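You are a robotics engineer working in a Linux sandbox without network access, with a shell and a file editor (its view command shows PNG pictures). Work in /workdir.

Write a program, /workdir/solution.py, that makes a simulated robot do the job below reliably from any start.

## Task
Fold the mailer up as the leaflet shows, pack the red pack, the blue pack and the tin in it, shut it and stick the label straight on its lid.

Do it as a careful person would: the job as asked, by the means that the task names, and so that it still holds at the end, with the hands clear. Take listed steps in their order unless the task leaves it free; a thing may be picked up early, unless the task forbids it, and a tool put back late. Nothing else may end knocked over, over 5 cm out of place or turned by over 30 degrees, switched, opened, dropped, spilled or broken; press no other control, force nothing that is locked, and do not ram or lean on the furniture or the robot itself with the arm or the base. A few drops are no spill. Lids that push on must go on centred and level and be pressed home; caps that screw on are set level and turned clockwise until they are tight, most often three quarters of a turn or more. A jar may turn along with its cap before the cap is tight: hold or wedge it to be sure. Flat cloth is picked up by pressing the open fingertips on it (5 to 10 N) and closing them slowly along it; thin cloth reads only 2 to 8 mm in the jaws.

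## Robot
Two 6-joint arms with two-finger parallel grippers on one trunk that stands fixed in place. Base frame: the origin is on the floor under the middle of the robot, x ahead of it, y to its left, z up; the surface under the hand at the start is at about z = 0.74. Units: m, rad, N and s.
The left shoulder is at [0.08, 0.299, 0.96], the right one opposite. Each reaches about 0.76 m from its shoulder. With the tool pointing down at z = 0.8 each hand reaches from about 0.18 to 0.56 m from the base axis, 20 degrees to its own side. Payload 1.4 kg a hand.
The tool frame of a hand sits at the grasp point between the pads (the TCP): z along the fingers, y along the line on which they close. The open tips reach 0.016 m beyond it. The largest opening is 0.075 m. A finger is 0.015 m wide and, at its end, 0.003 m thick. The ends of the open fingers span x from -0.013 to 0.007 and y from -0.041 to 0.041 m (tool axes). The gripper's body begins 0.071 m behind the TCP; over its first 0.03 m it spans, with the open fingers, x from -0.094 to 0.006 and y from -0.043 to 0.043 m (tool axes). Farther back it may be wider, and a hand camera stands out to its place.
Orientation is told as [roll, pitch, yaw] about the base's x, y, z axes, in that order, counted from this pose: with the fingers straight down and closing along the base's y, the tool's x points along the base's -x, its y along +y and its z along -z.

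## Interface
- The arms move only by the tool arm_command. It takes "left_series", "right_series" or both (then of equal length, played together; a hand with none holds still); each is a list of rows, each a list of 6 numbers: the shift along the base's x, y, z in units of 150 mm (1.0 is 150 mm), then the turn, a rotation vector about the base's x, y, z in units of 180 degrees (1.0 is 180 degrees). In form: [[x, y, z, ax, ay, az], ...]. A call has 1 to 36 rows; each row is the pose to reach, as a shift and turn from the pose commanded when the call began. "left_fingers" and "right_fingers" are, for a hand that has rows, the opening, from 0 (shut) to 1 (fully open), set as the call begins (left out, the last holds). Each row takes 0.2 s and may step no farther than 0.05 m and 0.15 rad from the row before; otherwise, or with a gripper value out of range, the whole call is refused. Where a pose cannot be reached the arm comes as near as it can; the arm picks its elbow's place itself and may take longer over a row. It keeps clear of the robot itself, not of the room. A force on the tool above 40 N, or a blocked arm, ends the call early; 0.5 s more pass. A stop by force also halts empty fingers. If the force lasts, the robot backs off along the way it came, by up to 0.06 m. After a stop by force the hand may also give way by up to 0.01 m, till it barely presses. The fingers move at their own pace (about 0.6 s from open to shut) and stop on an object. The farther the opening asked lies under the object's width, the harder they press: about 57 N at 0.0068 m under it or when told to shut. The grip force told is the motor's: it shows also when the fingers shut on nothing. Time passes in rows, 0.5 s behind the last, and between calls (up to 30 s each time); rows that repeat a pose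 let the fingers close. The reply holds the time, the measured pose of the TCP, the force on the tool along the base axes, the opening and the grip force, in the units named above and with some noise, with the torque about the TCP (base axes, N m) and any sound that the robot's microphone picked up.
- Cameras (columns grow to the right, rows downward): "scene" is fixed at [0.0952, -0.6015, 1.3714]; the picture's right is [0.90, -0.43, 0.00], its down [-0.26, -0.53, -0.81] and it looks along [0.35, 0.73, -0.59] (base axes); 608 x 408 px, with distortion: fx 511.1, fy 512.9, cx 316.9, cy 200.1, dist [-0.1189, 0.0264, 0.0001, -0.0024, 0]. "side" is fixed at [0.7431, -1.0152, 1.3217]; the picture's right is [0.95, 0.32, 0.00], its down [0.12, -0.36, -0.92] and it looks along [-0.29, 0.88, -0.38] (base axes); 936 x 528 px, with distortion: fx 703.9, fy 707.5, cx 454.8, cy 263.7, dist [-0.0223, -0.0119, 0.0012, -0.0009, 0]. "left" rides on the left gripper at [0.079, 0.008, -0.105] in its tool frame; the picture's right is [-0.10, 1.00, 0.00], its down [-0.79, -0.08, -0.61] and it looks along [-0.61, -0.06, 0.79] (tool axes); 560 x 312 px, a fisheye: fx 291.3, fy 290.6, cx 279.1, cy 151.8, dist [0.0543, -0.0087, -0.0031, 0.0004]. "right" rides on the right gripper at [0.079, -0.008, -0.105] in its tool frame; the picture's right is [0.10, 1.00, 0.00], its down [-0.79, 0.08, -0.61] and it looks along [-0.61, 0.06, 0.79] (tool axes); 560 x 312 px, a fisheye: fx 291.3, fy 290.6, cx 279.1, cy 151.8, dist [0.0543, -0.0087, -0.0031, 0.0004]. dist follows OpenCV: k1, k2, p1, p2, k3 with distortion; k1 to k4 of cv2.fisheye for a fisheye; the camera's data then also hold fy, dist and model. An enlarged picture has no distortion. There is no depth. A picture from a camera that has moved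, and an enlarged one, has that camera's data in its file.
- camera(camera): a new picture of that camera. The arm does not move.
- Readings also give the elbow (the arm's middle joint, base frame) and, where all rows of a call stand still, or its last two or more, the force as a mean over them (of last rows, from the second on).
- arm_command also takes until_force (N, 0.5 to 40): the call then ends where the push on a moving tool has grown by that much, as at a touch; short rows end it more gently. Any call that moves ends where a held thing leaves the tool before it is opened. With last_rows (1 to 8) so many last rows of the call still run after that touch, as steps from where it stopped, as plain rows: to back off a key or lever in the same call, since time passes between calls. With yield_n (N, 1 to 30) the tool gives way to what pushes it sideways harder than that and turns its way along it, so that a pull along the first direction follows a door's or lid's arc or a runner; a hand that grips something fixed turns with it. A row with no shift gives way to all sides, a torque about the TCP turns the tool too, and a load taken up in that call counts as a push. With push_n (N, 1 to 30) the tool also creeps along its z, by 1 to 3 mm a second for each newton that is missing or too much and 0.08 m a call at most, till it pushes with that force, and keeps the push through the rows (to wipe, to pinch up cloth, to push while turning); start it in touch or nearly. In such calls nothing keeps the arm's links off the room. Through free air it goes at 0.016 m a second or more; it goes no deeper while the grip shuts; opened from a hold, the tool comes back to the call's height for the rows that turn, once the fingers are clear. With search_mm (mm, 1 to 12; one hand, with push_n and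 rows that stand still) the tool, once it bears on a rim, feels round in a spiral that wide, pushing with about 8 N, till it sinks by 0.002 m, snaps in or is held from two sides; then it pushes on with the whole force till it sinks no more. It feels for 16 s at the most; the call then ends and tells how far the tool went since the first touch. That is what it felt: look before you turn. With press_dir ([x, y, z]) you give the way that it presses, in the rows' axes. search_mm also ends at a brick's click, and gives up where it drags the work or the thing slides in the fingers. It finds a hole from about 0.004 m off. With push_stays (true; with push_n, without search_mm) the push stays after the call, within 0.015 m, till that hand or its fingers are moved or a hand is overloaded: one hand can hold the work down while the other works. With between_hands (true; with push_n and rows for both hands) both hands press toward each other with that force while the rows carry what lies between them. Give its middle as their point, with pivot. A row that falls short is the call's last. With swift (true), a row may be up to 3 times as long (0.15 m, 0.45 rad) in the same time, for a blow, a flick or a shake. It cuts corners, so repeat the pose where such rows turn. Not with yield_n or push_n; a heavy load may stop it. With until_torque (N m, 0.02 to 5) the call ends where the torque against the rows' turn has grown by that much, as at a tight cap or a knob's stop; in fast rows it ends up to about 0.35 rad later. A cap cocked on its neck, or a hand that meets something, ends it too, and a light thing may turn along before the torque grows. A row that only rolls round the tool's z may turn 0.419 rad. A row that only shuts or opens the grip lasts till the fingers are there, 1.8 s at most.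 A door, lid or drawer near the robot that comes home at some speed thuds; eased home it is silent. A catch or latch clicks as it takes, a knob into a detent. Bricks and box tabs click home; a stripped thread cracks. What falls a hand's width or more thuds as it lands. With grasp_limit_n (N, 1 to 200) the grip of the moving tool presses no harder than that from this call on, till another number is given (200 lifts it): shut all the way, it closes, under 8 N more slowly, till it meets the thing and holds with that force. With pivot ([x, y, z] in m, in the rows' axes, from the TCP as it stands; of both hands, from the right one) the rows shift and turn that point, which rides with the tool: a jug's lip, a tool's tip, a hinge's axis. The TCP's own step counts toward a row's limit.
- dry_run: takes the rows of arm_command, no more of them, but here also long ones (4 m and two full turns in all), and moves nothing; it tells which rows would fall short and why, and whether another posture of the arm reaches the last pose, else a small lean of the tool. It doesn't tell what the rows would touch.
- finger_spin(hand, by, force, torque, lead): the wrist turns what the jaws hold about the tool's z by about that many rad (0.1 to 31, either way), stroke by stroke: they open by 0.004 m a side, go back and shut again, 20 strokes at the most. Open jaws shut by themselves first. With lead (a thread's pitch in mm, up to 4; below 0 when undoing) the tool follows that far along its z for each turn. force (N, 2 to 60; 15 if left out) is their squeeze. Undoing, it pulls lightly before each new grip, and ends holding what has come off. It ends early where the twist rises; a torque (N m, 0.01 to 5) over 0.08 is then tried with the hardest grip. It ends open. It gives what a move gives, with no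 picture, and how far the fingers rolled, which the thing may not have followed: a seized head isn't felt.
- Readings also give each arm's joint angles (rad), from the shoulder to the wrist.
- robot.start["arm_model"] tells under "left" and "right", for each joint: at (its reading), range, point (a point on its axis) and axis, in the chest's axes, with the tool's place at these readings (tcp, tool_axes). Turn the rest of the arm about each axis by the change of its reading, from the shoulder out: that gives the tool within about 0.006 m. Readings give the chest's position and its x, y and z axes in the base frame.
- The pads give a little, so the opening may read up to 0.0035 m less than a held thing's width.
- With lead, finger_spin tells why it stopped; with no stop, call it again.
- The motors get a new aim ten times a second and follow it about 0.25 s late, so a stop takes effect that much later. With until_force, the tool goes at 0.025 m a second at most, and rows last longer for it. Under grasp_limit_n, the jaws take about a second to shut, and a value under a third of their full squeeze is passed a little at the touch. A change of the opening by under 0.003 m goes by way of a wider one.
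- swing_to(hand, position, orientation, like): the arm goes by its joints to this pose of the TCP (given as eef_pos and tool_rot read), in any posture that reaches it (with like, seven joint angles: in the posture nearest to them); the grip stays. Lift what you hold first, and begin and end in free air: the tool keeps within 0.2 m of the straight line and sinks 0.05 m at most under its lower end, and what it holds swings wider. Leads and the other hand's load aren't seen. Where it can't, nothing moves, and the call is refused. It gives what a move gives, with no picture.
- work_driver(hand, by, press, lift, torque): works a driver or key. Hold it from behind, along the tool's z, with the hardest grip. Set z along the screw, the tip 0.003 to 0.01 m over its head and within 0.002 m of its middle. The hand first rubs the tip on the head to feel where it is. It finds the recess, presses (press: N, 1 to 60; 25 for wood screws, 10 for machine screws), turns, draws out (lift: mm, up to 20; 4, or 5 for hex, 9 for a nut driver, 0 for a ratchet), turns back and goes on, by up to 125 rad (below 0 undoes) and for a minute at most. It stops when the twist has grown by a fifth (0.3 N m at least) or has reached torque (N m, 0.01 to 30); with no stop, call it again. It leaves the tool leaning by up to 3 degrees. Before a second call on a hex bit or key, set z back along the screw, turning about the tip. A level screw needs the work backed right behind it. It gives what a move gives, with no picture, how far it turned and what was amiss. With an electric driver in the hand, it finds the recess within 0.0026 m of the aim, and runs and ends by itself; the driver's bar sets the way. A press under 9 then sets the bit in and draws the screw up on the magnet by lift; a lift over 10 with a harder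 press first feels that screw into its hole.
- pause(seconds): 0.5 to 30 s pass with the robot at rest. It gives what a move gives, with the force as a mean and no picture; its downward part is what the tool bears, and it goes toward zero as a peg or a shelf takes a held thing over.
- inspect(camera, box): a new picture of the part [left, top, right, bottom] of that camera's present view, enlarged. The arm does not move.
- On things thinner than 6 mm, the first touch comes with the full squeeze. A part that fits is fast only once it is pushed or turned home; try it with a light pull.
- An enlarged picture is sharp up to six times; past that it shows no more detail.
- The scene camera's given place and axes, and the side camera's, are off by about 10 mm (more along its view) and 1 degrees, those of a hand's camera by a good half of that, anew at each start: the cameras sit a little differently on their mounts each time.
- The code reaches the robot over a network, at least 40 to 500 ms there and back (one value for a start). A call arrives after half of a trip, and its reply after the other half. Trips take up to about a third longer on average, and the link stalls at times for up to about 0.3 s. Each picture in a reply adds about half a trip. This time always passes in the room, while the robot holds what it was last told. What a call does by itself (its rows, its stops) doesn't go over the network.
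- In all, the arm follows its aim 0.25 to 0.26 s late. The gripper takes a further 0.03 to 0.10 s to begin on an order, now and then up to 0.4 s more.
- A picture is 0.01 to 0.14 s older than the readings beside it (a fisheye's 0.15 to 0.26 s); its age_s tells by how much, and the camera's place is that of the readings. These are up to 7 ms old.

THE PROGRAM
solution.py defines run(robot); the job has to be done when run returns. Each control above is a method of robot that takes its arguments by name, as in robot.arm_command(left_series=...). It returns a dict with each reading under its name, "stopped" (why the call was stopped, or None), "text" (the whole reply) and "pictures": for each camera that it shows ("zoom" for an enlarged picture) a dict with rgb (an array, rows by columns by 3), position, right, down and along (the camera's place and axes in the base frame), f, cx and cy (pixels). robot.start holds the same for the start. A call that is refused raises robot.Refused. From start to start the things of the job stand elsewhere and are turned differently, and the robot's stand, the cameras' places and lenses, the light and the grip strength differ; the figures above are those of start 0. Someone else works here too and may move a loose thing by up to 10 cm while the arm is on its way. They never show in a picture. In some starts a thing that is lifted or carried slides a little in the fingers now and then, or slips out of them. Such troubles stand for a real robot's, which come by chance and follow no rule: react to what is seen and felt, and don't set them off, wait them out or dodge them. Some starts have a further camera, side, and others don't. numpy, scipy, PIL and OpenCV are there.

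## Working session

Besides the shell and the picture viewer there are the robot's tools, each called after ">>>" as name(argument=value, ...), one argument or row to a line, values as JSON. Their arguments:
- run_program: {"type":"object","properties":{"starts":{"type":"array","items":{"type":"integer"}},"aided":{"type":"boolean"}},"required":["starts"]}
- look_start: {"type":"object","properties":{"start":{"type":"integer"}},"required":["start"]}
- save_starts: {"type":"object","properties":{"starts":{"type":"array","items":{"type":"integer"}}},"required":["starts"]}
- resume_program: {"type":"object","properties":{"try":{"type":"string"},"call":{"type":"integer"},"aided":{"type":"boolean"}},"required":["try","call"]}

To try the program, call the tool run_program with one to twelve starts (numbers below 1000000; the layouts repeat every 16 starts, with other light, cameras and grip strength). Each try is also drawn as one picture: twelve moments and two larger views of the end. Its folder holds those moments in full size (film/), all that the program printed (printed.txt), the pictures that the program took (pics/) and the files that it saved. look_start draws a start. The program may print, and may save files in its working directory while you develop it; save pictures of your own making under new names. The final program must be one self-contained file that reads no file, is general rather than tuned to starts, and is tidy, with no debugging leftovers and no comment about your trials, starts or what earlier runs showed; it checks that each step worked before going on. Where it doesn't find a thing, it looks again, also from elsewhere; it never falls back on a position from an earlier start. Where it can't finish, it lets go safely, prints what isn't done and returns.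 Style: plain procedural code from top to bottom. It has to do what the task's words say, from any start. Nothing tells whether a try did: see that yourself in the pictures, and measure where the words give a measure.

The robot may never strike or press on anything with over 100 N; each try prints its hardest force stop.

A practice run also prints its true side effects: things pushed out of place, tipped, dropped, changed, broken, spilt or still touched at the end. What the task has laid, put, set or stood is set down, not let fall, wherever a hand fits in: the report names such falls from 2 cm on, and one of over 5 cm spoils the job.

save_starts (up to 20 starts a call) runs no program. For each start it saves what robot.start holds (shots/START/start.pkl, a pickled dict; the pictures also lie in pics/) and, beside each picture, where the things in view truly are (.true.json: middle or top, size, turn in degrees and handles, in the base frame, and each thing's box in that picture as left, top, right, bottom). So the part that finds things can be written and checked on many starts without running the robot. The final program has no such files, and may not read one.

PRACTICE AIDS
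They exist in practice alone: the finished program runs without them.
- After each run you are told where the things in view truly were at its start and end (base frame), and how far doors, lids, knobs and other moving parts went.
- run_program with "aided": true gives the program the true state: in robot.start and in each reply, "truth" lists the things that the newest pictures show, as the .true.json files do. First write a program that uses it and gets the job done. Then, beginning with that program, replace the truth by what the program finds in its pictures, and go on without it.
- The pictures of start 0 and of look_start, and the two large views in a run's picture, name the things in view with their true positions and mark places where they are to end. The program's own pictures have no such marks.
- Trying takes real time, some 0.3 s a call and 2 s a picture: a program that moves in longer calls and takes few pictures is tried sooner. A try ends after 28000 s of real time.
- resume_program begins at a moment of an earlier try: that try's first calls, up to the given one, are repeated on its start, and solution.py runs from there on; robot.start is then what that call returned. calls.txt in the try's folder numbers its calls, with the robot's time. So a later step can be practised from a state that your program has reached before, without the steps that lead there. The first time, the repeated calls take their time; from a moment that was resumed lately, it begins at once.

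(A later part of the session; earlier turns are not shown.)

>>> run_program(
  starts=[49,52,37,38,23,45,30,26],
  aided=true,
)

```text
start 49: the program ran to its end; ended at 797 s after 449 calls; force stops 0; side effects: none; picture: runs/090_start49/film.png
truly, at the start (base frame, m): mailer middle [0.291, -0.079, 0.741], turned -107.0 degrees; red pack middle [0.424, 0.196, 0.751], turned 165.0 degrees; mailer inside top [0.294, -0.08, 0.743], turned -107.0 degrees; blue pack middle [0.357, 0.345, 0.751], turned 80.0 degrees; tin middle [0.229, 0.23, 0.75], turned -37.0 degrees; label middle [0.417, -0.337, 0.815], turned -81.0 degrees; mailer back wall middle [0.372, -0.105, 0.741], turned to -0.0 degrees (shut 90.0, open 0.0); mailer right back ear middle [0.336, -0.216, 0.741], turned to 0.0 degrees (shut 90.0, open 0.0); mailer right outer wall middle [0.253, -0.198, 0.741], turned to -0.0 degrees (shut 90.0, open 0.0); mailer front wall middle [0.209, -0.054, 0.741], turned to 0.0 degrees (shut 90.0, open 0.0); mailer right wall top middle [0.243, -0.229, 0.741], turned to 0.0 degrees (shut 90.0, open 0.0); mailer lid middle [0.452, -0.13, 0.741], turned to -0.0 degrees (shut 90.0, open 0.0); mailer right front ear middle [0.175, -0.166, 0.741], turned to -0.0 degrees (shut 90.0, open 0.0); mailer right lid wing middle [0.421, -0.231, 0.741], turned to 0.0 degrees (shut 90.0, open 0.0); mailer left back ear middle [0.406, 0.008, 0.741], turned to 0.0 degrees (shut 90.0, open 0.0); mailer left outer wall middle [0.328, 0.04, 0.741], turned to -0.0 degrees (shut 90.0, open 0.0)
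truly, at the end (base frame, m): mailer middle [0.291, -0.079, 0.741], turned -107.0 degrees; red pack middle [0.424, 0.196, 0.751], turned 165.0 degrees; mailer inside top [0.294, -0.08, 0.743], turned -107.0 degrees; blue pack middle [0.357, 0.345, 0.751], turned 80.0 degrees; tin middle [0.206, 0.23, 0.75], turned -40.0 degrees; label middle [0.417, -0.337, 0.815], turned -81.0 degrees; mailer right back ear middle [0.336, -0.216, 0.741], turned to 0.0 degrees (shut 90.0, open 0.0); mailer left inner wall middle [0.347, 0.101, 0.741], turned to 0.0 degrees (shut 90.0, open 0.0); mailer left wall top middle [0.338, 0.071, 0.741], turned to 0.0 degrees (shut 90.0, open 0.0); mailer right lid wing middle [0.421, -0.231, 0.741], turned to 0.0 degrees (shut 90.0, open 0.0); label feeder middle [0.455, -0.331, 0.777], turned -81.0 degrees; mailer left outer wall middle [0.328, 0.04, 0.741], turned to -0.0 degrees (shut 90.0, open 0.0); mailer right wall top middle [0.243, -0.229, 0.741], turned to 0.0 degrees (shut 90.0, open 0.0); mailer right outer wall middle [0.253, -0.198, 0.741], turned to -0.0 degrees (shut 90.0, open 0.0); mailer right inner wall middle [0.234, -0.26, 0.741], turned to 0.0 degrees (shut 90.0, open 0.0); mailer left front ear middle [0.245, 0.058, 0.741], turned to -0.0 degrees (shut 90.0, open 0.0)
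truly, parts that move: mailer back wall turns from 90 (shut) to 0 (open) degrees: -0 at the start, -0 to -0 on the way, -0 at the end; mailer right back ear turns from 90 (shut) to 0 (open) degrees: 0 at the start, 0 to 0 on the way, 0 at the end; mailer right outer wall turns from 90 (shut) to 0 (open) degrees: -0 at the start, -0 to -0 on the way, -0 at the end; mailer front wall turns from 90 (shut) to 0 (open) degrees: 0 at the start, 0 to 0 on the way, 0 at the end; mailer right wall top turns from 90 (shut) to 0 (open) degrees: 0 at the start, 0 to 0 on the way, 0 at the end; mailer lid turns from 90 (shut) to 0 (open) degrees: -0 at the start, -0 to -0 on the way, -0 at the end; mailer right front ear turns from 90 (shut) to 0 (open) degrees: -0 at the start, -0 to -0 on the way, -0 at the end; mailer right lid wing turns from 90 (shut) to 0 (open) degrees: 0 at the start, 0 to 0 on the way, 0 at the end
                                                                                                                                                                                                                                                                                                                                                                                                                                                                                                                                                                                                                                                                                                                                                                                                                                                                                                                                                                                                                                                                                                                                                                                                                                                                                                                                                                                                                                                                                                                                  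                                                                                                                                                                                                                                                                                                                                                                                                                                                                                                                                                                                                                                                                                                                                                                                                                                                                                                                                                                                                                                                                .

start 52: the program ran to its end; ended at 799 s after 450 calls; force stops 0; side effects: none; picture: runs/090_start52/film.png
truly, at the start (base frame, m): mailer middle [0.403, 0.15, 0.741], turned -118.0 degrees; red pack middle [0.367, 0.456, 0.751], turned -153.0 degrees; mailer inside top [0.406, 0.148, 0.743], turned -118.0 degrees; blue pack middle [0.494, 0.415, 0.751], turned 163.0 degrees; tin middle [0.589, 0.315, 0.75], turned 180.0 degrees; label middle [0.586, -0.268, 0.815], turned -81.0 degrees; mailer right inner wall middle [0.313, -0.017, 0.741], turned to 0.0 degrees (shut 90.0, open 0.0); mailer right wall top middle [0.328, 0.011, 0.741], turned to 0.0 degrees (shut 90.0, open 0.0); mailer right front ear middle [0.273, 0.086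, 0.741], turned to -0.0 degrees (shut 90.0, open 0.0); mailer right outer wall middle [0.344, 0.04, 0.741], turned to -0.0 degrees (shut 90.0, open 0.0); mailer left front ear middle [0.384, 0.293, 0.741], turned to -0.0 degrees (shut 90.0, open 0.0); mailer right back ear middle [0.422, 0.007, 0.741], turned to 0.0 degrees (shut 90.0, open 0.0); mailer front wall middle [0.328, 0.19, 0.741], turned to 0.0 degrees (shut 90.0, open 0.0); mailer left wall top middle [0.477, 0.288, 0.741], turned to 0.0 degrees (shut 90.0, open 0.0); mailer left inner wall middle [0.492, 0.316, 0.741], turned to 0.0 degrees (shut 90.0, open 0.0); mailer left outer wall middle [0.462, 0.26, 0.741], turned to -0.0 degrees (shut 90.0, open 0.0)
truly, at the end (base frame, m): mailer middle [0.374, -0.02, 0.741], turned -77.0 degrees; red pack middle [0.375, 0.026, 0.754], turned -168.0 degrees; mailer inside top [0.378, -0.019, 0.743], turned -77.0 degrees; blue pack middle [0.381, -0.017, 0.754], turned -168.0 degrees; tin middle [0.385, -0.063, 0.753], turned 103.0 degrees; label middle [0.372, -0.032, 0.799], turned -76.0 degrees; mailer left wall top middle [0.353, 0.07, 0.8], turned to 82.6 degrees (shut 90.0, open 0.0); mailer left outer wall middle [0.352, 0.073, 0.771], turned to 89.6 degrees (shut 90.0, open 0.0); mailer left lid wing middle [0.355, 0.061, 0.776], turned to 93.7 degrees (shut 90.0, open 0.0); mailer left inner wall middle [0.354, 0.066, 0.772], turned to 96.6 degrees (shut 90.0, open 0.0); mailer left front ear middle [0.322, 0.063, 0.77], turned to 89.5 degrees (shut 90.0, open 0.0); mailer left back ear middle [0.383, 0.077, 0.769], turned to 89.5 degrees (shut 90.0, open 0.0); mailer lid middle [0.374, -0.02, 0.797], turned to 91.1 degrees (shut 90.0, open 0.0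); mailer front wall middle [0.318, -0.033, 0.77], turned to 89.0 degrees (shut 90.0, open 0.0); mailer tuck flap middle [0.321, -0.032, 0.769], turned to 88.5 degrees (shut 90.0, open 0.0); red cord tip middle [0.427, -0.364, 0.746], turned -90.0 degrees
truly, parts that move: mailer right inner wall turns from 90 (shut) to 0 (open) degrees: 0 at the start, 0 to 111.4 on the way, 97.7 at the end; mailer right wall top turns from 90 (shut) to 0 (open) degrees: 0 at the start, -0.2 to 98 on the way, 81.5 at the end; mailer right front ear turns from 90 (shut) to 0 (open) degrees: -0 at the start, -15.1 to 161.9 on the way, 89.5 at the end; mailer right outer wall turns from 90 (shut) to 0 (open) degrees: -0 at the start, -0.3 to 90.5 on the way, 89.6 at the end; mailer left front ear turns from 90 (shut) to 0 (open) degrees: -0 at the start, -2.5 to 162.2 on the way, 89.5 at the end; mailer right back ear turns from 90 (shut) to 0 (open) degrees: 0 at the start, -14.6 to 157 on the way, 89.5 at the end; mailer front wall turns from 90 (shut) to 0 (open) degrees: 0 at the start, 0 to 142.8 on the way, 89 at the end; mailer left wall top turns from 90 (shut) to 0 (open) degrees: 0 at the start, -1.1 to 97.8 on the way, 82.6 at the end
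                                                                                                                                                                                                                                                                                                                                                                                                                                                                                                                                                                                                                                                                                                                                                                                                                                                                                                                                                                                                                                                                                                                                                                                                                                                                                                                                                                                                                                                                                                                                                                                                                                                                                                                                                                                                                                                                                                                                                                                                                                                                                                                                                                                                                                                                                                                                                                                                                                                                                                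                                                                                                  .

start 37: the program ran to its end; ended at 429 s after 253 calls; force stops 1, the hardest at 42 N; side effects: none; picture: runs/090_start37/film.png
truly, at the start (base frame, m): mailer middle [0.368, -0.039, 0.741], turned -106.0 degrees; red pack middle [0.257, 0.352, 0.751], turned 55.0 degrees; mailer inside top [0.372, -0.04, 0.743], turned -106.0 degrees; blue pack middle [0.402, 0.251, 0.751], turned -140.0 degrees; tin middle [0.583, 0.176, 0.75], turned -11.0 degrees; label middle [0.437, -0.316, 0.815], turned -112.0 degrees; mailer left inner wall middle [0.42, 0.143, 0.741], turned to 0.0 degrees (shut 90.0, open 0.0); mailer left front ear middle [0.32, 0.097, 0.741], turned to -0.0 degrees (shut 90.0, open 0.0); mailer left wall top middle [0.412, 0.112, 0.741], turned to 0.0 degrees (shut 90.0, open 0.0); mailer left outer wall middle [0.403, 0.081, 0.741], turned to -0.0 degrees (shut 90.0, open 0.0); mailer right outer wall middle [0.334, -0.159, 0.741], turned to -0.0 degrees (shut 90.0, open 0.0); mailer right front ear middle [0.255, -0.129, 0.741], turned to -0.0 degrees (shut 90.0, open 0.0); mailer right wall top middle [0.325, -0.19, 0.741], turned to 0.0 degrees (shut 90.0, open 0.0); mailer right inner wall middle [0.316, -0.221, 0.741], turned to 0.0 degrees (shut 90.0, open 0.0); mailer right back ear middle [0.417, -0.175, 0.741], turned to 0.0 degrees (shut 90.0, open 0.0); mailer front wall middle [0.286, -0.016, 0.741], turned to 0.0 degrees (shut 90.0, open 0.0)
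truly, at the end (base frame, m): mailer middle [0.399, 0.023, 0.742], turned -84.0 degrees; red pack middle [0.257, 0.352, 0.751], turned 55.0 degrees; mailer inside top [0.403, 0.024, 0.743], turned -84.0 degrees; blue pack middle [0.598, 0.361, 0.751], turned -179.0 degrees; tin middle [0.583, 0.176, 0.75], turned -11.0 degrees; label middle [0.437, -0.316, 0.815], turned -112.0 degrees; mailer right lid wing middle [0.489, -0.074, 0.853], turned to 0.0 degrees (shut 90.0, open 0.0); mailer left lid wing middle [0.469, 0.136, 0.853], turned to 0.0 degrees (shut 90.0, open 0.0); mailer right back ear middle [0.472, -0.088, 0.768], turned to -0.6 degrees (shut 90.0, open 0.0); mailer tuck flap middle [0.495, 0.033, 0.93], turned to -0.0 degrees (shut 90.0, open 0.0); mailer right inner wall middle [0.417, -0.165, 0.741], turned to 0.1 degrees (shut 90.0, open 0.0); mailer left inner wall middle [0.381, 0.212, 0.742], turned to 0.0 degrees (shut 90.0, open 0.0); mailer left back ear middle [0.451, 0.146, 0.768], turned to -2.4 degrees (shut 90.0, open 0.0); mailer left wall top middle [0.384, 0.18, 0.742], turned to -0.0 degrees (shut 90.0, open 0.0); mailer right wall top middle [0.414, -0.133, 0.742], turned to -0.1 degrees (shut 90.0, open 0.0); mailer left outer wall middle [0.387, 0.148, 0.742], turned to 0.0 degrees (shut 90.0, open 0.0)
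truly, parts that move: mailer left inner wall turns from 90 (shut) to 0 (open) degrees: 0 at the start, 0 to 1.2 on the way, 0 at the end; mailer left front ear turns from 90 (shut) to 0 (open) degrees: -0 at the start, -0.1 to 1.9 on the way, -0 at the end; mailer left wall top turns from 90 (shut) to 0 (open) degrees: 0 at the start, -0.2 to 1.1 on the way, -0 at the end; mailer left outer wall turns from 90 (shut) to 0 (open) degrees: -0 at the start, -0 to 0.3 on the way, 0 at the end; mailer right outer wall turns from 90 (shut) to 0 (open) degrees: -0 at the start, -0.1 to 2.7 on the way, 0 at the end; mailer right front ear turns from 90 (shut) to 0 (open) degrees: -0 at the start, -0 to 2.1 on the way, 1 at the end; mailer right wall top turns from 90 (shut) to 0 (open) degrees: 0 at the start, -0.2 to 0.2 on the way, -0.1 at the end; mailer right inner wall turns from 90 (shut) to 0 (open) degrees: 0 at the start, 0 to 0.2 on the way, 0.1 at the end
                                                                                                                                                                                                                                                                                                                                                                                                                                                                                                                                                                                                                                                                                                                                                                                                                                                                                                                                                                                                                                                                                                                                                                                                                                                                                                                                                                                                                                                                                  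                                                                                                                                                                                                                                                                                                                                                                                                                                                                                                                                                                                                                                                                                                                                                                                                                                                                                                                                                                                                                                                                                                                .

start 38: the program ran to its end; ended at 842 s after 481 calls; force stops 0; side effects: none; picture: runs/090_start38/film.png
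truly, at the start (base frame, m): mailer middle [0.294, 0.041, 0.741], turned -55.0 degrees; red pack middle [0.396, 0.419, 0.751], turned -160.0 degrees; mailer inside top [0.297, 0.043, 0.743], turned -55.0 degrees; blue pack middle [0.29, 0.332, 0.751], turned -40.0 degrees; tin middle [0.496, 0.39, 0.75], turned 23.0 degrees; label middle [0.25, -0.307, 0.815], turned -77.0 degrees; mailer front wall middle [0.224, -0.007, 0.741], turned to 0.0 degrees (shut 90.0, open 0.0); mailer right front ear middle [0.291, -0.103, 0.741], turned to -0.0 degrees (shut 90.0, open 0.0); mailer right outer wall middle [0.365, -0.062, 0.741], turned to -0.0 degrees (shut 90.0, open 0.0); mailer left lid wing middle [0.374, 0.225, 0.741], turned to 0.0 degrees (shut 90.0, open 0.0); mailer left back ear middle [0.297, 0.185, 0.741], turned to 0.0 degrees (shut 90.0, open 0.0); mailer right wall top middle [0.384, -0.089, 0.741], turned to 0.0 degrees (shut 90.0, open 0.0); mailer left inner wall middle [0.187, 0.197, 0.741], turned to 0.0 degrees (shut 90.0, open 0.0); mailer back wall middle [0.365, 0.09, 0.741], turned to -0.0 degrees (shut 90.0, open 0.0); mailer left wall top middle [0.205, 0.171, 0.741], turned to 0.0 degrees (shut 90.0, open 0.0); mailer left front ear middle [0.158, 0.09, 0.741], turned to -0.0 degrees (shut 90.0, open 0.0)
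truly, at the end (base frame, m): mailer middle [0.405, 0.025, 0.741], turned -78.0 degrees; red pack middle [0.407, 0.073, 0.754], turned -171.0 degrees; mailer inside top [0.409, 0.026, 0.743], turned -78.0 degrees; blue pack middle [0.415, 0.03, 0.754], turned 8.0 degrees; tin middle [0.419, -0.017, 0.753], turned -52.0 degrees; label middle [0.41, -0.004, 0.799], turned -80.0 degrees; mailer left wall top middle [0.385, 0.116, 0.8], turned to 84.6 degrees (shut 90.0, open 0.0); label feeder middle [0.288, -0.298, 0.777], turned -77.0 degrees; mailer left outer wall middle [0.384, 0.119, 0.771], turned to 89.5 degrees (shut 90.0, open 0.0); mailer left lid wing middle [0.387, 0.106, 0.776], turned to 93.3 degrees (shut 90.0, open 0.0); mailer left inner wall middle [0.386, 0.112, 0.772], turned to 94.7 degrees (shut 90.0, open 0.0); mailer left back ear middle [0.415, 0.122, 0.769], turned to 89.5 degrees (shut 90.0, open 0.0); mailer lid middle [0.405, 0.025, 0.797], turned to 91.1 degrees (shut 90.0, open 0.0); red cord tip middle [0.277, -0.414, 0.746], turned -90.0 degrees; red cord tip middle [0.277, -0.456, 0.746], turned -90.0 degrees; red drawcord middle [0.358, -0.435, 0.743]
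truly, parts that move: mailer front wall turns from 90 (shut) to 0 (open) degrees: 0 at the start, -0.2 to 142.2 on the way, 89 at the end; mailer right front ear turns from 90 (shut) to 0 (open) degrees: -0 at the start, -15.2 to 161.3 on the way, 89.5 at the end; mailer right outer wall turns from 90 (shut) to 0 (open) degrees: -0 at the start, -0 to 90.5 on the way, 89.6 at the end; mailer left lid wing turns from 90 (shut) to 0 (open) degrees: 0 at the start, 0 to 164.8 on the way, 93.3 at the end; mailer left back ear turns from 90 (shut) to 0 (open) degrees: 0 at the start, -21.2 to 166.1 on the way, 89.5 at the end; mailer right wall top turns from 90 (shut) to 0 (open) degrees: 0 at the start, -0.3 to 97.6 on the way, 83.5 at the end; mailer left inner wall turns from 90 (shut) to 0 (open) degrees: 0 at the start, -0.3 to 110.2 on the way, 94.7 at the end; mailer back wall turns from 90 (shut) to 0 (open) degrees: -0 at the start, -0.4 to 145 on the way, 91.3 at the end
                                                                                                                                                                                                                                                                                                                                                                                                                                                                                                                                                                                                                                                                                                                                                                                                                                                                                                                                                                                                                                                                                                                                                                                                                                                                                                                                                                                                                                                              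                                                                                                                                                                                                                                                                                                                                                                                                                                                                                                                                                                                                                                                                                                                                                                                                                                                                                                                                                                                                                                                                                                                                    .

start 23: the program ran to its end; ended at 729 s after 443 calls; force stops 1, the hardest at 40 N; side effects: none; picture: runs/090_start23/film.png
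truly, at the start (base frame, m): mailer middle [0.412, 0.12, 0.741], turned -105.0 degrees; red pack middle [0.377, 0.404, 0.751], turned 148.0 degrees; mailer inside top [0.416, 0.119, 0.743], turned -105.0 degrees; blue pack middle [0.506, 0.407, 0.751], turned 56.0 degrees; tin middle [0.689, 0.347, 0.75], turned 22.0 degrees; label middle [0.386, -0.252, 0.815], turned -103.0 degrees; mailer right front ear middle [0.299, 0.03, 0.741], turned to -0.0 degrees (shut 90.0, open 0.0); mailer right wall top middle [0.37, -0.031, 0.741], turned to 0.0 degrees (shut 90.0, open 0.0); mailer right inner wall middle [0.361, -0.062, 0.741], turned to 0.0 degrees (shut 90.0, open 0.0); mailer right outer wall middle [0.378, 0.0, 0.741], turned to -0.0 degrees (shut 90.0, open 0.0); mailer left front ear middle [0.362, 0.256, 0.741], turned to -0.0 degrees (shut 90.0, open 0.0); mailer front wall middle [0.33, 0.143, 0.741], turned to 0.0 degrees (shut 90.0, open 0.0); mailer left wall top middle [0.454, 0.272, 0.741], turned to 0.0 degrees (shut 90.0, open 0.0); mailer left outer wall middle [0.445, 0.241, 0.741], turned to -0.0 degrees (shut 90.0, open 0.0); mailer left inner wall middle [0.462, 0.303, 0.741], turned to 0.0 degrees (shut 90.0, open 0.0); mailer right back ear middle [0.462, -0.015, 0.741], turned to 0.0 degrees (shut 90.0, open 0.0)
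truly, at the end (base frame, m): mailer middle [0.403, 0.126, 0.741], turned -85.0 degrees; red pack middle [0.62, 0.403, 0.751], turned -179.0 degrees; mailer inside top [0.407, 0.126, 0.743], turned -85.0 degrees; blue pack middle [0.506, 0.407, 0.751], turned 56.0 degrees; tin middle [0.689, 0.347, 0.75], turned 22.0 degrees; label middle [0.386, -0.252, 0.815], turned -103.0 degrees; mailer right inner wall middle [0.42, -0.062, 0.742], turned to 0.3 degrees (shut 90.0, open 0.0); mailer right wall top middle [0.417, -0.031, 0.742], turned to -0.2 degrees (shut 90.0, open 0.0); mailer left inner wall middle [0.385, 0.314, 0.742], turned to 0.3 degrees (shut 90.0, open 0.0); mailer left wall top middle [0.388, 0.283, 0.742], turned to -0.3 degrees (shut 90.0, open 0.0); mailer left outer wall middle [0.391, 0.251, 0.742], turned to 0.0 degrees (shut 90.0, open 0.0); mailer left front ear middle [0.308, 0.235, 0.742], turned to 0.1 degrees (shut 90.0, open 0.0); mailer right outer wall middle [0.414, 0.002, 0.742], turned to 0.1 degrees (shut 90.0, open 0.0); mailer right back ear middle [0.497, 0.017, 0.742], turned to 0.1 degrees (shut 90.0, open 0.0); mailer left back ear middle [0.476, 0.25, 0.748], turned to 16.0 degrees (shut 90.0, open 0.0); label feeder middle [0.424, -0.261, 0.777], turned -103.0 degrees
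truly, parts that move: mailer right front ear turns from 90 (shut) to 0 (open) degrees: -0 at the start, -0 to 0.2 on the way, 0.1 at the end; mailer right wall top turns from 90 (shut) to 0 (open) degrees: 0 at the start, -0.4 to 0 on the way, -0.2 at the end; mailer right inner wall turns from 90 (shut) to 0 (open) degrees: 0 at the start, 0 to 0.5 on the way, 0.3 at the end; mailer right outer wall turns from 90 (shut) to 0 (open) degrees: -0 at the start, -0.4 to 0.1 on the way, 0.1 at the end; mailer left front ear turns from 90 (shut) to 0 (open) degrees: -0 at the start, -0 to 0.1 on the way, 0.1 at the end; mailer front wall turns from 90 (shut) to 0 (open) degrees: 0 at the start, 0 to 0.1 on the way, 0.1 at the end; mailer left wall top turns from 90 (shut) to 0 (open) degrees: 0 at the start, -0.3 to 0 on the way, -0.3 at the end; mailer left outer wall turns from 90 (shut) to 0 (open) degrees: -0 at the start, -0 to 0.1 on the way, 0 at the end
                                                                                                                                                                                                                                                                                                                                                                                                                                                                                                                                                                                                                                                                                                                                                                                                                                                                                                                                                                                                                                                                                                                                                                                                                                                                                                                                                                                                                                                                                    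                                                                                                                                                                                                                                                                                                                                                                                                                                                                                                                                                                                                                                                                                                                                                                                                                                                                                                                                                                                                                                                                                                              .

start 45: the program ran to its end; ended at 1052 s after 532 calls; force stops 1, the hardest at 40 N; side effects: none; picture: runs/090_start45/film.png
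truly, at the start (base frame, m): mailer middle [0.463, 0.002, 0.741], turned -108.0 degrees; red pack middle [0.392, 0.255, 0.751], turned -168.0 degrees; mailer inside top [0.467, 0.001, 0.743], turned -108.0 degrees; blue pack middle [0.532, 0.354, 0.751], turned -139.0 degrees; tin middle [0.651, 0.321, 0.75], turned -114.0 degrees; label middle [0.44, -0.283, 0.815], turned -96.0 degrees; mailer right front ear middle [0.348, -0.084, 0.741], turned to -0.0 degrees (shut 90.0, open 0.0); mailer right outer wall middle [0.425, -0.117, 0.741], turned to -0.0 degrees (shut 90.0, open 0.0); mailer right wall top middle [0.416, -0.148, 0.741], turned to 0.0 degrees (shut 90.0, open 0.0); mailer right inner wall middle [0.406, -0.178, 0.741], turned to 0.0 degrees (shut 90.0, open 0.0); mailer front wall middle [0.382, 0.028, 0.741], turned to 0.0 degrees (shut 90.0, open 0.0); mailer right back ear middle [0.508, -0.136, 0.741], turned to 0.0 degrees (shut 90.0, open 0.0); label feeder middle [0.478, -0.287, 0.777], turned -96.0 degrees; mailer left front ear middle [0.419, 0.139, 0.741], turned to -0.0 degrees (shut 90.0, open 0.0); mailer back wall middle [0.545, -0.024, 0.741], turned to -0.0 degrees (shut 90.0, open 0.0); mailer right lid wing middle [0.594, -0.151, 0.741], turned to 0.0 degrees (shut 90.0, open 0.0)
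truly, at the end (base frame, m): mailer middle [0.423, 0.025, 0.741], turned -77.0 degrees; red pack middle [0.424, 0.071, 0.754], turned -170.0 degrees; mailer inside top [0.426, 0.026, 0.743], turned -77.0 degrees; blue pack middle [0.434, 0.029, 0.754], turned -169.0 degrees; tin middle [0.438, -0.018, 0.753], turned 170.0 degrees; label middle [0.419, 0.01, 0.799], turned -77.0 degrees; mailer left wall top middle [0.402, 0.116, 0.8], turned to 81.5 degrees (shut 90.0, open 0.0); mailer left outer wall middle [0.401, 0.119, 0.771], turned to 89.6 degrees (shut 90.0, open 0.0); mailer left lid wing middle [0.404, 0.107, 0.776], turned to 91.6 degrees (shut 90.0, open 0.0); mailer left inner wall middle [0.403, 0.112, 0.772], turned to 97.7 degrees (shut 90.0, open 0.0); mailer left front ear middle [0.371, 0.108, 0.77], turned to 89.5 degrees (shut 90.0, open 0.0); mailer left back ear middle [0.432, 0.122, 0.769], turned to 89.5 degrees (shut 90.0, open 0.0); mailer lid middle [0.423, 0.025, 0.797], turned to 91.1 degrees (shut 90.0, open 0.0); mailer front wall middle [0.367, 0.013, 0.77], turned to 89.0 degrees (shut 90.0, open 0.0); mailer tuck flap middle [0.37, 0.013, 0.769], turned to 88.5 degrees (shut 90.0, open 0.0); mailer back wall middle [0.477, 0.037, 0.771], turned to 91.3 degrees (shut 90.0, open 0.0)
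truly, parts that move: mailer right front ear turns from 90 (shut) to 0 (open) degrees: -0 at the start, -12 to 161.7 on the way, 89.5 at the end; mailer right outer wall turns from 90 (shut) to 0 (open) degrees: -0 at the start, -0.3 to 90.4 on the way, 89.6 at the end; mailer right wall top turns from 90 (shut) to 0 (open) degrees: 0 at the start, -0.3 to 84.6 on the way, 77.9 at the end; mailer right inner wall turns from 90 (shut) to 0 (open) degrees: 0 at the start, 0 to 116.4 on the way, 101.3 at the end; mailer front wall turns from 90 (shut) to 0 (open) degrees: 0 at the start, 0 to 141.8 on the way, 89 at the end; mailer right back ear turns from 90 (shut) to 0 (open) degrees: 0 at the start, -12.5 to 154 on the way, 89.5 at the end; mailer left front ear turns from 90 (shut) to 0 (open) degrees: -0 at the start, -12.9 to 163.1 on the way, 89.5 at the end; mailer back wall turns from 90 (shut) to 0 (open) degrees: -0 at the start, -1 to 143.4 on the way, 91.3 at the end
                                                                                                                                                                                                                                                                                                                                                                                                                                                                                                                                                                                                                                                                                                                                                                                                                                                                                                                                                                                                                                                                                                                                                                                                                                                                                                                                                                                                                                                             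                                                                                                                                                                                                                                                                                                                                                                                                                                                                                                                                                                                                                                                                                                                                                                                                                                                                                                                                                                                                                                                                                                                                     .

start 30: the program ran to its end; ended at 877 s after 490 calls; force stops 0; side effects: none; picture: runs/090_start30/film.png
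truly, at the start (base frame, m): mailer middle [0.399, 0.04, 0.741], turned -114.0 degrees; red pack middle [0.607, 0.182, 0.751], turned -65.0 degrees; mailer inside top [0.403, 0.038, 0.743], turned -114.0 degrees; blue pack middle [0.618, 0.369, 0.751], turned -1.0 degrees; tin middle [0.352, 0.306, 0.75], turned 37.0 degrees; label middle [0.418, -0.31, 0.815], turned -64.0 degrees; mailer right wall top middle [0.336, -0.105, 0.741], turned to 0.0 degrees (shut 90.0, open 0.0); mailer right inner wall middle [0.323, -0.134, 0.741], turned to 0.0 degrees (shut 90.0, open 0.0); mailer right outer wall middle [0.349, -0.075, 0.741], turned to -0.0 degrees (shut 90.0, open 0.0); mailer left front ear middle [0.369, 0.181, 0.741], turned to -0.0 degrees (shut 90.0, open 0.0); mailer right front ear middle [0.275, -0.034, 0.741], turned to -0.0 degrees (shut 90.0, open 0.0); mailer right back ear middle [0.429, -0.102, 0.741], turned to 0.0 degrees (shut 90.0, open 0.0); mailer left wall top middle [0.462, 0.184, 0.741], turned to 0.0 degrees (shut 90.0, open 0.0); mailer left outer wall middle [0.449, 0.154, 0.741], turned to -0.0 degrees (shut 90.0, open 0.0); mailer left inner wall middle [0.475, 0.213, 0.741], turned to 0.0 degrees (shut 90.0, open 0.0); mailer front wall middle [0.321, 0.074, 0.741], turned to 0.0 degrees (shut 90.0, open 0.0)
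truly, at the end (base frame, m): mailer middle [0.401, -0.024, 0.741], turned -78.0 degrees; red pack middle [0.402, 0.028, 0.754], turned 9.0 degrees; mailer inside top [0.405, -0.024, 0.743], turned -78.0 degrees; blue pack middle [0.409, -0.016, 0.754], turned 9.0 degrees; tin middle [0.413, -0.063, 0.753], turned -40.0 degrees; label middle [0.403, -0.038, 0.799], turned -78.0 degrees; mailer left wall top middle [0.382, 0.066, 0.8], turned to 81.6 degrees (shut 90.0, open 0.0); mailer left outer wall middle [0.381, 0.07, 0.771], turned to 89.6 degrees (shut 90.0, open 0.0); mailer left lid wing middle [0.384, 0.058, 0.776], turned to 92.1 degrees (shut 90.0, open 0.0); mailer left inner wall middle [0.382, 0.063, 0.772], turned to 97.6 degrees (shut 90.0, open 0.0); mailer left front ear middle [0.35, 0.059, 0.77], turned to 89.5 degrees (shut 90.0, open 0.0); mailer left back ear middle [0.412, 0.073, 0.769], turned to 89.5 degrees (shut 90.0, open 0.0); mailer lid middle [0.401, -0.024, 0.797], turned to 91.1 degrees (shut 90.0, open 0.0); label feeder middle [0.453, -0.293, 0.777], turned -64.0 degrees; red cord tip middle [0.377, -0.414, 0.746], turned -90.0 degrees; mailer front wall middle [0.345, -0.036, 0.77], turned to 89.0 degrees (shut 90.0, open 0.0)
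truly, parts that move: mailer right wall top turns from 90 (shut) to 0 (open) degrees: 0 at the start, -0.2 to 97.9 on the way, 83.8 at the end; mailer right inner wall turns from 90 (shut) to 0 (open) degrees: 0 at the start, 0 to 109.7 on the way, 95.4 at the end; mailer right outer wall turns from 90 (shut) to 0 (open) degrees: -0 at the start, -0.1 to 90.5 on the way, 89.5 at the end; mailer left front ear turns from 90 (shut) to 0 (open) degrees: -0 at the start, -2.5 to 157.8 on the way, 89.5 at the end; mailer right front ear turns from 90 (shut) to 0 (open) degrees: -0 at the start, -14.1 to 160.5 on the way, 89.5 at the end; mailer right back ear turns from 90 (shut) to 0 (open) degrees: 0 at the start, -15.8 to 152.8 on the way, 89.5 at the end; mailer left wall top turns from 90 (shut) to 0 (open) degrees: 0 at the start, -0.9 to 97.9 on the way, 81.6 at the end; mailer left outer wall turns from 90 (shut) to 0 (open) degrees: -0 at the start, -6.4 to 90.2 on the way, 89.6 at the end
                                                                                                                                                                                                                                                                                                                                                                                                                                                                                                                                                                                                                                                                                                                                                                                                                                                                                                                                                                                                                                                                                                                                                                                                                                                                                                                                                                                                                                             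                                                                                                                                                                                                                                                                                                                                                                                                                                                                                                                                                                                                                                                                                                                                                                                                                                                                                                                                                                                                                                                                                                                                                     .

start 26: the program ran to its end; ended at 1090 s after 511 calls; force stops 1, the hardest at 40 N; side effects: address label is still touched; picture: runs/090_start26/film.png
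truly, at the start (base frame, m): mailer middle [0.356, 0.07, 0.741], turned -82.0 degrees; red pack middle [0.371, 0.382, 0.751], turned -5.0 degrees; mailer inside top [0.36, 0.07, 0.743], turned -82.0 degrees; blue pack middle [0.496, 0.364, 0.751], turned 75.0 degrees; tin middle [0.607, 0.333, 0.75], turned 4.0 degrees; label middle [0.583, -0.236, 0.815], turned -94.0 degrees; mailer right front ear middle [0.288, -0.058, 0.741], turned to -0.0 degrees (shut 90.0, open 0.0); mailer front wall middle [0.271, 0.059, 0.741], turned to 0.0 degrees (shut 90.0, open 0.0); mailer right outer wall middle [0.372, -0.054, 0.741], turned to -0.0 degrees (shut 90.0, open 0.0); mailer right wall top middle [0.376, -0.086, 0.741], turned to 0.0 degrees (shut 90.0, open 0.0); mailer right inner wall middle [0.381, -0.118, 0.741], turned to 0.0 degrees (shut 90.0, open 0.0); mailer left wall top middle [0.335, 0.226, 0.741], turned to 0.0 degrees (shut 90.0, open 0.0); mailer left inner wall middle [0.331, 0.257, 0.741], turned to 0.0 degrees (shut 90.0, open 0.0); mailer left outer wall middle [0.339, 0.194, 0.741], turned to -0.0 degrees (shut 90.0, open 0.0); mailer right back ear middle [0.455, -0.035, 0.741], turned to 0.0 degrees (shut 90.0, open 0.0); mailer left front ear middle [0.257, 0.175, 0.741], turned to -0.0 degrees (shut 90.0, open 0.0)
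truly, at the end (base frame, m): mailer middle [0.428, -0.006, 0.741], turned -79.0 degrees; red pack middle [0.428, 0.047, 0.754], turned 7.0 degrees; mailer inside top [0.432, -0.006, 0.743], turned -79.0 degrees; blue pack middle [0.438, 0.0, 0.754], turned 6.0 degrees; tin middle [0.44, -0.046, 0.753], turned -73.0 degrees; label middle [0.502, -0.165, 0.907], turned 93.0 degrees; mailer right wall top middle [0.446, -0.097, 0.8], turned to 81.0 degrees (shut 90.0, open 0.0); mailer left wall top middle [0.41, 0.084, 0.8], turned to 82.9 degrees (shut 90.0, open 0.0); mailer right outer wall middle [0.447, -0.1, 0.771], turned to 89.6 degrees (shut 90.0, open 0.0); mailer right lid wing middle [0.445, -0.088, 0.776], turned to 92.8 degrees (shut 90.0, open 0.0); mailer right inner wall middle [0.446, -0.094, 0.772], turned to 98.2 degrees (shut 90.0, open 0.0); mailer left outer wall middle [0.409, 0.088, 0.771], turned to 89.6 degrees (shut 90.0, open 0.0); mailer left lid wing middle [0.412, 0.076, 0.776], turned to 91.4 degrees (shut 90.0, open 0.0); mailer right back ear middle [0.477, -0.091, 0.769], turned to 89.5 degrees (shut 90.0, open 0.0); mailer right front ear middle [0.415, -0.104, 0.77], turned to 89.5 degrees (shut 90.0, open 0.0); mailer left inner wall middle [0.41, 0.081, 0.772], turned to 96.4 degrees (shut 90.0, open 0.0)
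truly, parts that move: mailer right front ear turns from 90 (shut) to 0 (open) degrees: -0 at the start, -12.7 to 161.7 on the way, 89.5 at the end; mailer front wall turns from 90 (shut) to 0 (open) degrees: 0 at the start, 0 to 142 on the way, 89 at the end; mailer right outer wall turns from 90 (shut) to 0 (open) degrees: -0 at the start, -0.6 to 90.4 on the way, 89.6 at the end; mailer right wall top turns from 90 (shut) to 0 (open) degrees: 0 at the start, 0 to 96.9 on the way, 81 at the end; mailer right inner wall turns from 90 (shut) to 0 (open) degrees: 0 at the start, 0 to 110.9 on the way, 98.2 at the end; mailer left wall top turns from 90 (shut) to 0 (open) degrees: 0 at the start, -1 to 98 on the way, 82.9 at the end; mailer left inner wall turns from 90 (shut) to 0 (open) degrees: 0 at the start, 0 to 110.4 on the way, 96.4 at the end; mailer left outer wall turns from 90 (shut) to 0 (open) degrees: -0 at the start, -5 to 90.5 on the way, 89.6 at the end
                                                                                                                                                                                                                                                                                                                                                                                                                                                                                                                                                                                                                                                                                                                                                                                                                                                                                                                                                                                                                                                                                                                                                                                                                                                                                                                                                                                                                                                                       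                                                                                                                                                                                                                                                                                                                                                                                                                                                                                                                                                                                                                                                                                                                                                                                                                                                                                                                                                                                                                                                                                                                           .
```

```bash
cd /workdir; for s in 49 52 37 38 23 45 30 26; do echo "== $s"; grep -h "Trouble\|Not done\|The mailer is\|askew\|STOP\|stopped" runs/090_start$s/printed.txt | cut -c1-200; done; echo; head -c 5000 runs/090_start49/printed.txt
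```

```text
== 49
Trouble: the tin was not found
Trouble: the tin could not be picked up
Trouble: the tin could not be picked up
Trouble: the tin could not be picked up
Not done: raise the back wall, raise the front wall, lock the right side, lock the left side, pack the wares, fold the left wing, fold the right wing, shut the lid, stick the label on, press the label
== 52
   [call 196] {'stopped': 'stopped in row 3 (right hand): the held thing left the tool; the commanded pose is now the measured one'}
   [call 200] {'stopped': 'stopped in row 5 (right hand): the held thing left the tool; the commanded pose is now the measured one', 'heard': 'click, click'}
   [call 246] {'stopped': 'stopped in row 5 (left hand): the held thing left the tool; the commanded pose is now the measured one'}
   [call 248] {'stopped': 'stopped in row 2 (left hand): the held thing left the tool; the commanded pose is now the measured one'}
The mailer is folded, packed, shut and labelled.
== 37
Trouble: the left hand missed the card
   [call 172] {'stopped': 'stopped (right hand): the force on the tool passed its limit at 42 N (the readings are from after the stop); the commanded pose is now the measured one', 'stopped (right han
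Trouble: the left hand missed the card
Trouble: the left hand missed the card
Trouble: the left hand missed the card
Not done: raise the front wall, lock the right side, lock the left side, pack the wares, fold the left wing, fold the right wing, shut the lid, stick the label on, press the label down
== 38
   [call 193] {'stopped': 'stopped in row 3 (right hand): the held thing left the tool; the commanded pose is now the measured one'}
   [call 194] {'stopped': 'stopped in row 2 (right hand): the held thing left the tool; the commanded pose is now the measured one'}
   [call 195] {'stopped': 'stopped in row 2 (right hand): the held thing left the tool; the commanded pose is now the measured one'}
   [call 196] {'stopped': 'stopped in row 2 (right hand): the held thing left the tool; the commanded pose is now the measured one'}
The mailer is folded, packed, shut and labelled.
== 23
Trouble: the left hand cannot reach [0.47 0.28 0.76]
   [call 277] {'stopped': 'stopped in row 2 (right hand): the force on the tool passed its limit at 40 N (the readings are from after the stop); the commanded pose is now the measured one'}
Trouble: stopped in row 2 (right hand): the force on the tool passed its limit at 40 N (the readings are from after the stop); the commanded pose is now the measured one
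Trouble: there is no room to work on the mailer
Trouble: the left hand cannot reach [0.47 0.28 0.76]
Not done: raise the back wall, raise the front wall, lock the right side, lock the left side, pack the wares, fold the left wing, fold the right wing, shut the lid, stick the label on, press the label
== 45
   [call 114] {'stopped': 'stopped in row 2 (right hand): the force on the tool passed its limit at 40 N (the readings are from after the stop); the commanded pose is now the measured one'}
Trouble: stopped in row 2 (right hand): the force on the tool passed its limit at 40 N (the readings are from after the stop); the commanded pose is now the measured one
   [call 282] {'stopped': 'stopped in row 6 (right hand): the held thing left the tool; the commanded pose is now the measured one', 'heard': 'click, click'}
   [call 325] {'stopped': 'stopped in row 3 (left hand): the held thing left the tool; the commanded pose is now the measured one'}
   [call 326] {'stopped': 'stopped in row 1 (left hand): the held thing left the tool; the commanded pose is now the measured one'}
   [call 327] {'stopped': 'stopped in row 2 (left hand): the held thing left the tool; the commanded pose is now the measured one'}
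   [call 329] {'stopped': 'stopped in row 6 (left hand): the held thing left the tool; the commanded pose is now the measured one', 'heard': 'click, click'}
   [call 330] {'stopped': 'stopped in row 2 (left hand): the held thing left the tool; the commanded pose is now the measured one'}
   [call 331] {'stopped': 'stopped in row 1 (left hand): the held thing left the tool; the commanded pose is now the measured one'}
   [call 332] {'stopped': 'stopped in row 2 (left hand): the held thing left the tool; the commanded pose is now the measured one'}
The mailer is folded, packed, shut and labelled.
== 30
   [call 288] {'stopped': 'stopped in row 3 (left hand): the held thing left the tool; the commanded pose is now the measured one'}
The mailer is folded, packed, shut and labelled.
== 26
   [call 211] {'stopped': 'stopped in row 3 (left hand): the held thing left the tool; the commanded pose is now the measured one'}
   [call 215] {'stopped': 'stopped in row 5 (left hand): the held thing left the tool; the commanded pose is now the measured one', 'heard': 'click, click'}
   [call 216] {'stopped': 'stopped in row 2 (left hand): the held thing left the tool; the commanded pose is now the measured one'}
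   [call 410] {'stopped': 'stopped in row 1 (right hand): the force on the tool passed its limit at 40 N (the readings are from after the stop); the commanded pose is now the measured one'}
Trouble: stopped in row 1 (right hand): the force on the tool passed its limit at 40 N (the readings are from after the stop); the commanded pose is now the measured one
Trouble: the label stayed on the feeder
Trouble: the label was not found
Trouble: the label is not where it was
Not done: stick the label on, press the label down

[273, 272] [186, 187] [200, 198] [227, 227] [183, 185] [166, 167] [168, 162] [231, 231] [151, 150] [225, 225] [189, 188] [170, 168] [142, 145] [171, 171] [134, 136] [164, 164]    arms rms 8.63
MARK survey call 57 t=103.5 real=108
gauge [-7.   -0.4  -0.92]
   seen label [ 1.8 -1.  -2.1]
edge 0.18000000000000002 foot 0.6000000000000005
   wall 0.44100000000000006 0.45671654
MARK find_wares call 62 t=109.8 real=114
   round left -6 [ 28.42  -7.73 -18.22] [31.   7.5  6. ]
   seen tin [ -3.2 -12.8   0.9]
   seen tin [ -4.7 -12.8   0.9]
   seen tin [ -4.6 -12.2   0.9]
   roomiest aside left 1
Trouble: the tin was not found
   at aside call 112 l at [-20.9 305.4 197.7] aim [-21. 306. 199.] F [ 1. -0.  1.] r at [ 209.9 -135.5  198.3] aim [ 208. -134.  198.] F [-0.  0.  0.]
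    box d(7 1 0.9) z741 tilt 0 {}
OBS 121 aside err [ 1.2  1.  -0.5] 0.97 
   round left -6 [ 28.57  -7.67 -18.75] [31.   7.5  6. ]
   seen tin [ 0.9 -3.   0.9]
   seen tin [-0.2  3.   0.9]
   [call 138] {'left hand out of reach, approached as far as the arm can': "row 3 (row 3: the arm would meet the robot's body; short by 0.005 m and 0.0 rad)"}
   [call 139] {'left hand out of reach, approached as far as the arm can': "row 1 (row 1: the arm would meet the robot's body; short by 0.012 m and 0.035 rad)"}
   roomiest aside left 1
   seen tin [-0.6  4.5  0.9]
   [call 153] {'left hand out of reach, approached as far as the arm can': "row 3 (row 3: the arm would meet the robot's body; short by 0.014 m and 0.0 rad)"}
   [call 154] {'left hand out of reach, approached as far as the arm can': "row 1 (row 1: the arm would meet the robot's body; short by 0.011 m and 0.035 rad)"}
   roomiest aside left 1
   seen tin [-0.2  3.   0.9]
   [call 168] {'left hand out of reach, approached as far as the arm can': "row 3 (row 3: the arm would meet the robot's body; short by 0.014 m and 0.0 rad)"}
   [call 169] {'left hand out of reach, approached as far as the arm can': "row 1 (row 1: the arm would meet the robot's body; short by 0.011 m and 0.035 rad)"}
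   roomiest aside left 1
   seen tin [-0.6  4.5  0.9]
   [call 183] {'left hand out of reach, approached as far as the arm can': "row 2 (row 2: the arm would meet the robot's body; short by 0.003 m and 0.0 rad)"}
   [call 184] {'left hand out of reach, approached as far as the arm can': "row 1 (row 1: the arm would meet the robot's body; short by 0.011 m and 0.035 rad)"}
   roomiest aside left 1
   seen tin [-0.2  3.   0.9]
   [call 198] {'left hand out of reach, approached as far as the arm can': "row 2 (row 2: the arm would meet the robot's body; short by 0.004 m and 0.0 rad)"}
   [call 199] {'left hand out of reach, approached as far as the arm can': "row 1 (row 1: the arm would meet the robot's body; short by 0.011 m and 0.035 rad)"}
   roomiest aside left 1
   seen tin [-0.2  3.   0.9]
   [call 213] {'left hand out of reach, approached as far as the arm can': "row 2 (row 2: the arm would meet the robot's body; short by 0.003 m and 0.0 rad)"}
   [call 214] {'left hand out of reach, approached as far as the arm can': "row 1 (row 1: the arm would meet the robot's body; short by 0.011 m and 0.035 rad)"}
Trouble: the tin could not be picked up
   at aside call 218 l at [-165.8  271.9   87.4] aim [-178.  270.   54.] F [-0. -1. -1.] r at [  97.8 -145.1  198.8] aim [  99. -147.  198.] F [ 0. -1. -0.]
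    box d(6 -0 1.4) z741 tilt 0 {}
OBS 227 aside err [ 1.3  1.3 -0.6] 0.96 
   round left -6 [ 28.58  -7.64 -18.83] [31.   7.5  6. ]
   roomiest aside left 1
   seen tin [-0.2  3.   0.9]
   [call 236] {'left hand out of reach, approached as far as the arm can': "row 3 (row 3: the arm would meet the robot's body; short by 0.014 m and 0.0 rad)"}
   [call 237] {'left hand out of reach, approached as far as the arm can': "row 1 (row 1: the arm would meet the robot's body; short by 0.012 m and 0.035 rad)"}
   roomiest aside left 1
   seen tin [-0.2  3.   0.9]
   [call 251] {'left hand out of reach, approached as far as the arm can': "row 3 (row 3: the arm would meet the robot's body; short by 0.015 m and 0.0 rad)"}
   [call 252] {'left hand out of reach, approached as far as the arm can': "row 1 (row 1: the arm would meet the robot's body; short by 0.012 m and 0.035 rad)"}
   roomiest aside left 1
   seen tin [-0.3  5.   0.9]
   [call 266] {'left hand out of reach, approached as far as the arm can': "row 3 (row 3: the arm would meet the robot's body; short by 0.015 m and 0.0 rad)"}
   [call 267] {'left hand out of reach, approached as far as the arm can': "row 1 (row 1: the arm would meet the robot's body; short by 0.011 m and 0.035 rad)"}
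   roomiest aside left 1
   seen tin [-0.2  3.   0.9]
   [call 281] {'left hand out of reach, approached as far as the arm can': "row 3 (row 3: the arm would meet the robot's body; short by 0.015 m and 0.0 rad)"}
   [call 282] {'left hand out of reach, approached as far as the arm can': "row 1 (row 1: the arm would meet the robot's body; short by 0.011 m and 0.035 rad)"}
   roomiest aside 
```

```bash
cd /workdir && cat src/e_wares.py src/k_main.py
```

```text
# ---------------------------------------------------------------- picking and placing

ANY_STYLES = [(lean, along) for along in (0, 0.02, -0.02) for lean in (25, 35, 10, 42, -5)]
PACK_STYLES = {name: [(20, 0), (24, 0), (29, 0)] if name == 'tin' else [(35, -0.006), (42, -0.004), (25, -0.016)] for name in WARES}


def grasp_on(name, lean, along=0):
    """A fingertip pose in a ware's frame."""
    return tipped(pose(DOWN, [along * (name != 'tin'), 0, 0.0115 - SIZES[name][2] / 2]), lean)


def best_grasp(name, styles):
    """Of the styles (lean, shift from the middle): the turn of the ware's frame, the grasp, and the room for it."""
    def path_of(option):
        T = S['things'][name][0] @ option[0] @ option[1]
        return [T, raised(T, 0.05), drawn_back(T, 0.05)]
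    options = [(pose(rz(yaw) @ rx(tilt), [0, 0, 0.0003 * abs(tilt)]), grasp_on(name, *style)) for tilt in (0, 12, -12)
               for style in styles for yaw in ((0, -30, 30, -60, 60, -90, 90) if name == 'tin' else (0, 180))]
    option = roomiest('left', options, path_of, 0.07)
    return *option, spare_room('left', path_of(option), 0.07)


def locate(name):
    """See just where a ware lies, as the hand comes near it. If it is gone or glare hides it, look from elsewhere."""
    def sighted(pictures):
        keep('locate ' + name, pictures)  #DEV
        rough = spot_ware(name, pictures)
        return None if rough is None else fit_ware(name, pictures[0], rough)
    keep_still()
    here, before, near = aimed('left'), heading(S['things'][name][0]), sighted([look('left')])
    place = search('left', name, sighted) if near is None else near
    set_ware(name, pose(rz(before + wrap(heading(place) - before, 180)), place[:3, 3]))
    judge_thing(name)  #DEV
    if near is None:
        go('left', here, 0.07)


def holds(name):
    return abs(S['reply']['left_width'] - SIZES[name][1]) < 0.006


def pick(name, styles=ANY_STYLES):
    """Pick a ware up with the left hand, and return the grasp. One that lies too cramped for the styles is moved first."""
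    for attempt in range(7):
        spin, grasp, room = best_grasp(name, styles)
        if room < -0.002 and styles is not ANY_STYLES and attempt < 3:
            put_aside(name, [])
            continue
        go('left', drawn_back(S['things'][name][0] @ spin @ grasp, 0.05), 0.07)
        locate(name)
        T = S['things'][name][0] @ spin @ grasp
        change = between(aimed('left'), drawn_back(T, 0.05))
        cramped = spare_room('left', [T], 0.07) < min(room, 0) - 0.002
        if np.linalg.norm(change[:3]) > 0.025 or abs(change[5]) > 0.4 or (cramped and attempt < 4):
            continue
        move({'left': [raised(T, 0.025), T]}, speed=0.07)
        settle(['left'], 0.002, 1)
        fingers({'left': 0}, grasp_limit_n=30)
        move({'left': [raised(T, 0.04)]})
        if holds(name):
            S['left']['load'] = np.c_[app(shift(TIP) @ inv(grasp), [[x, 0, 0.01] for x in (-0.022, 0.022)]), [0.025] * 2]
            S['picked'] = name, T, S['things'].pop(name)[0]
            return grasp
        fingers({'left': 0.07}, grasp_limit_n=200)
    raise Trouble(f'the {name} could not be picked up')


def set_down(name, T, place, gap):
    """Lower the held ware until it bears, and open the jaws by a gap."""
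    if holds(name):
        move({'left': [raised(T, -0.001)]}, speed=0.05)
    tell('  set down %.1f ' % (1000 * S['reply']['left_width']) + tip('left'), [])  #DEV
    held = holds(name)
    fingers({'left': SIZES[name][1] + gap}, grasp_limit_n=200)
    S['left']['load'] = np.zeros((0, 4))
    set_ware(name, place if held else S['picked'][2])
    if not held:
        raise Trouble(f'the {name} slipped out of the fingers')


def put_aside(name, sweeps):
    step('aside')  #DEV
    grasp = pick(name)
    place = free_place(name, grasp, sweeps)[0]
    print('   aside', name, place[:2, 3])  #DEV
    go('left', raised(place @ grasp, 0.035))
    set_down(name, place @ grasp, place, 0.015)
    move({'left': [raised(place @ grasp, 0.035)]})
# ---------------------------------------------------------------- the job

def back_off():
    """Ease off, put back or let go of what is held, and take the hands clear."""
    S['holder'] = None
    for hand in sorted(HANDS, key=lambda hand: -S[hand]['push'][2]):
        arm = S[hand]
        arm.update(aim=joints(hand), push=np.zeros(3), plan=[])
        try:
            if len(arm['load']):
                go(hand, raised(S['picked'][1], 0.035))
                set_down(*S['picked'], 0.015)
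            if aimed(hand)[2, 3] < TABLE + 0.19 or arm['opening'] == 0:
                release(hand, max(arm['opening'], 0.025), 0.04)
            stand_by(hand)
        except (Trouble, S['robot'].Refused):
            clear, room = solve(hand, raised(aimed(hand), 0.05), arm['aim'])
            if room > -0.5:
                follow({hand: joint_track([arm['aim'], clear], 0.05)})


def persist(action, arguments):
    """Do a step, each of which ends with a check; where it fails, look again and go on from what is seen."""
    for attempt in range(4):
        S['attempt'] = attempt
        try:
            if attempt:
                back_off()
            if attempt and action is not survey:
                observe()
            action(*arguments)
            mark('_'.join([action.__name__, *arguments]))  #DEV
            return True
        except (Trouble, S['robot'].Refused) as trouble:
            print('Trouble:', trouble)
            troubled()  #DEV
    return False


STEPS = [('look the table over', survey), ('find the wares', find_wares),
         ('raise the back wall', raise_wall, 'back'), ('raise the front wall', raise_wall, 'front'),
         ('lock the right side', close_side, 'right'), ('lock the left side', close_side, 'left'), ('pack the wares', pack_all),
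         ('fold the left wing', fold_wing, 'left'), ('fold the right wing', fold_wing, 'right'), ('shut the lid', shut_lid),
         ('stick the label on', stick_label), ('press the label down', press_label)]


def work_through(steps):
    for index, (_, action, *arguments) in enumerate(steps):
        if not persist(action, arguments):
            persist(back_off, [])
            print('Not done:', ', '.join(entry[0] for entry in steps[index:]))
            return
    print('The mailer is folded, packed, shut and labelled.')


def run(robot):
    begin(robot)
    work_through(STEPS)
```

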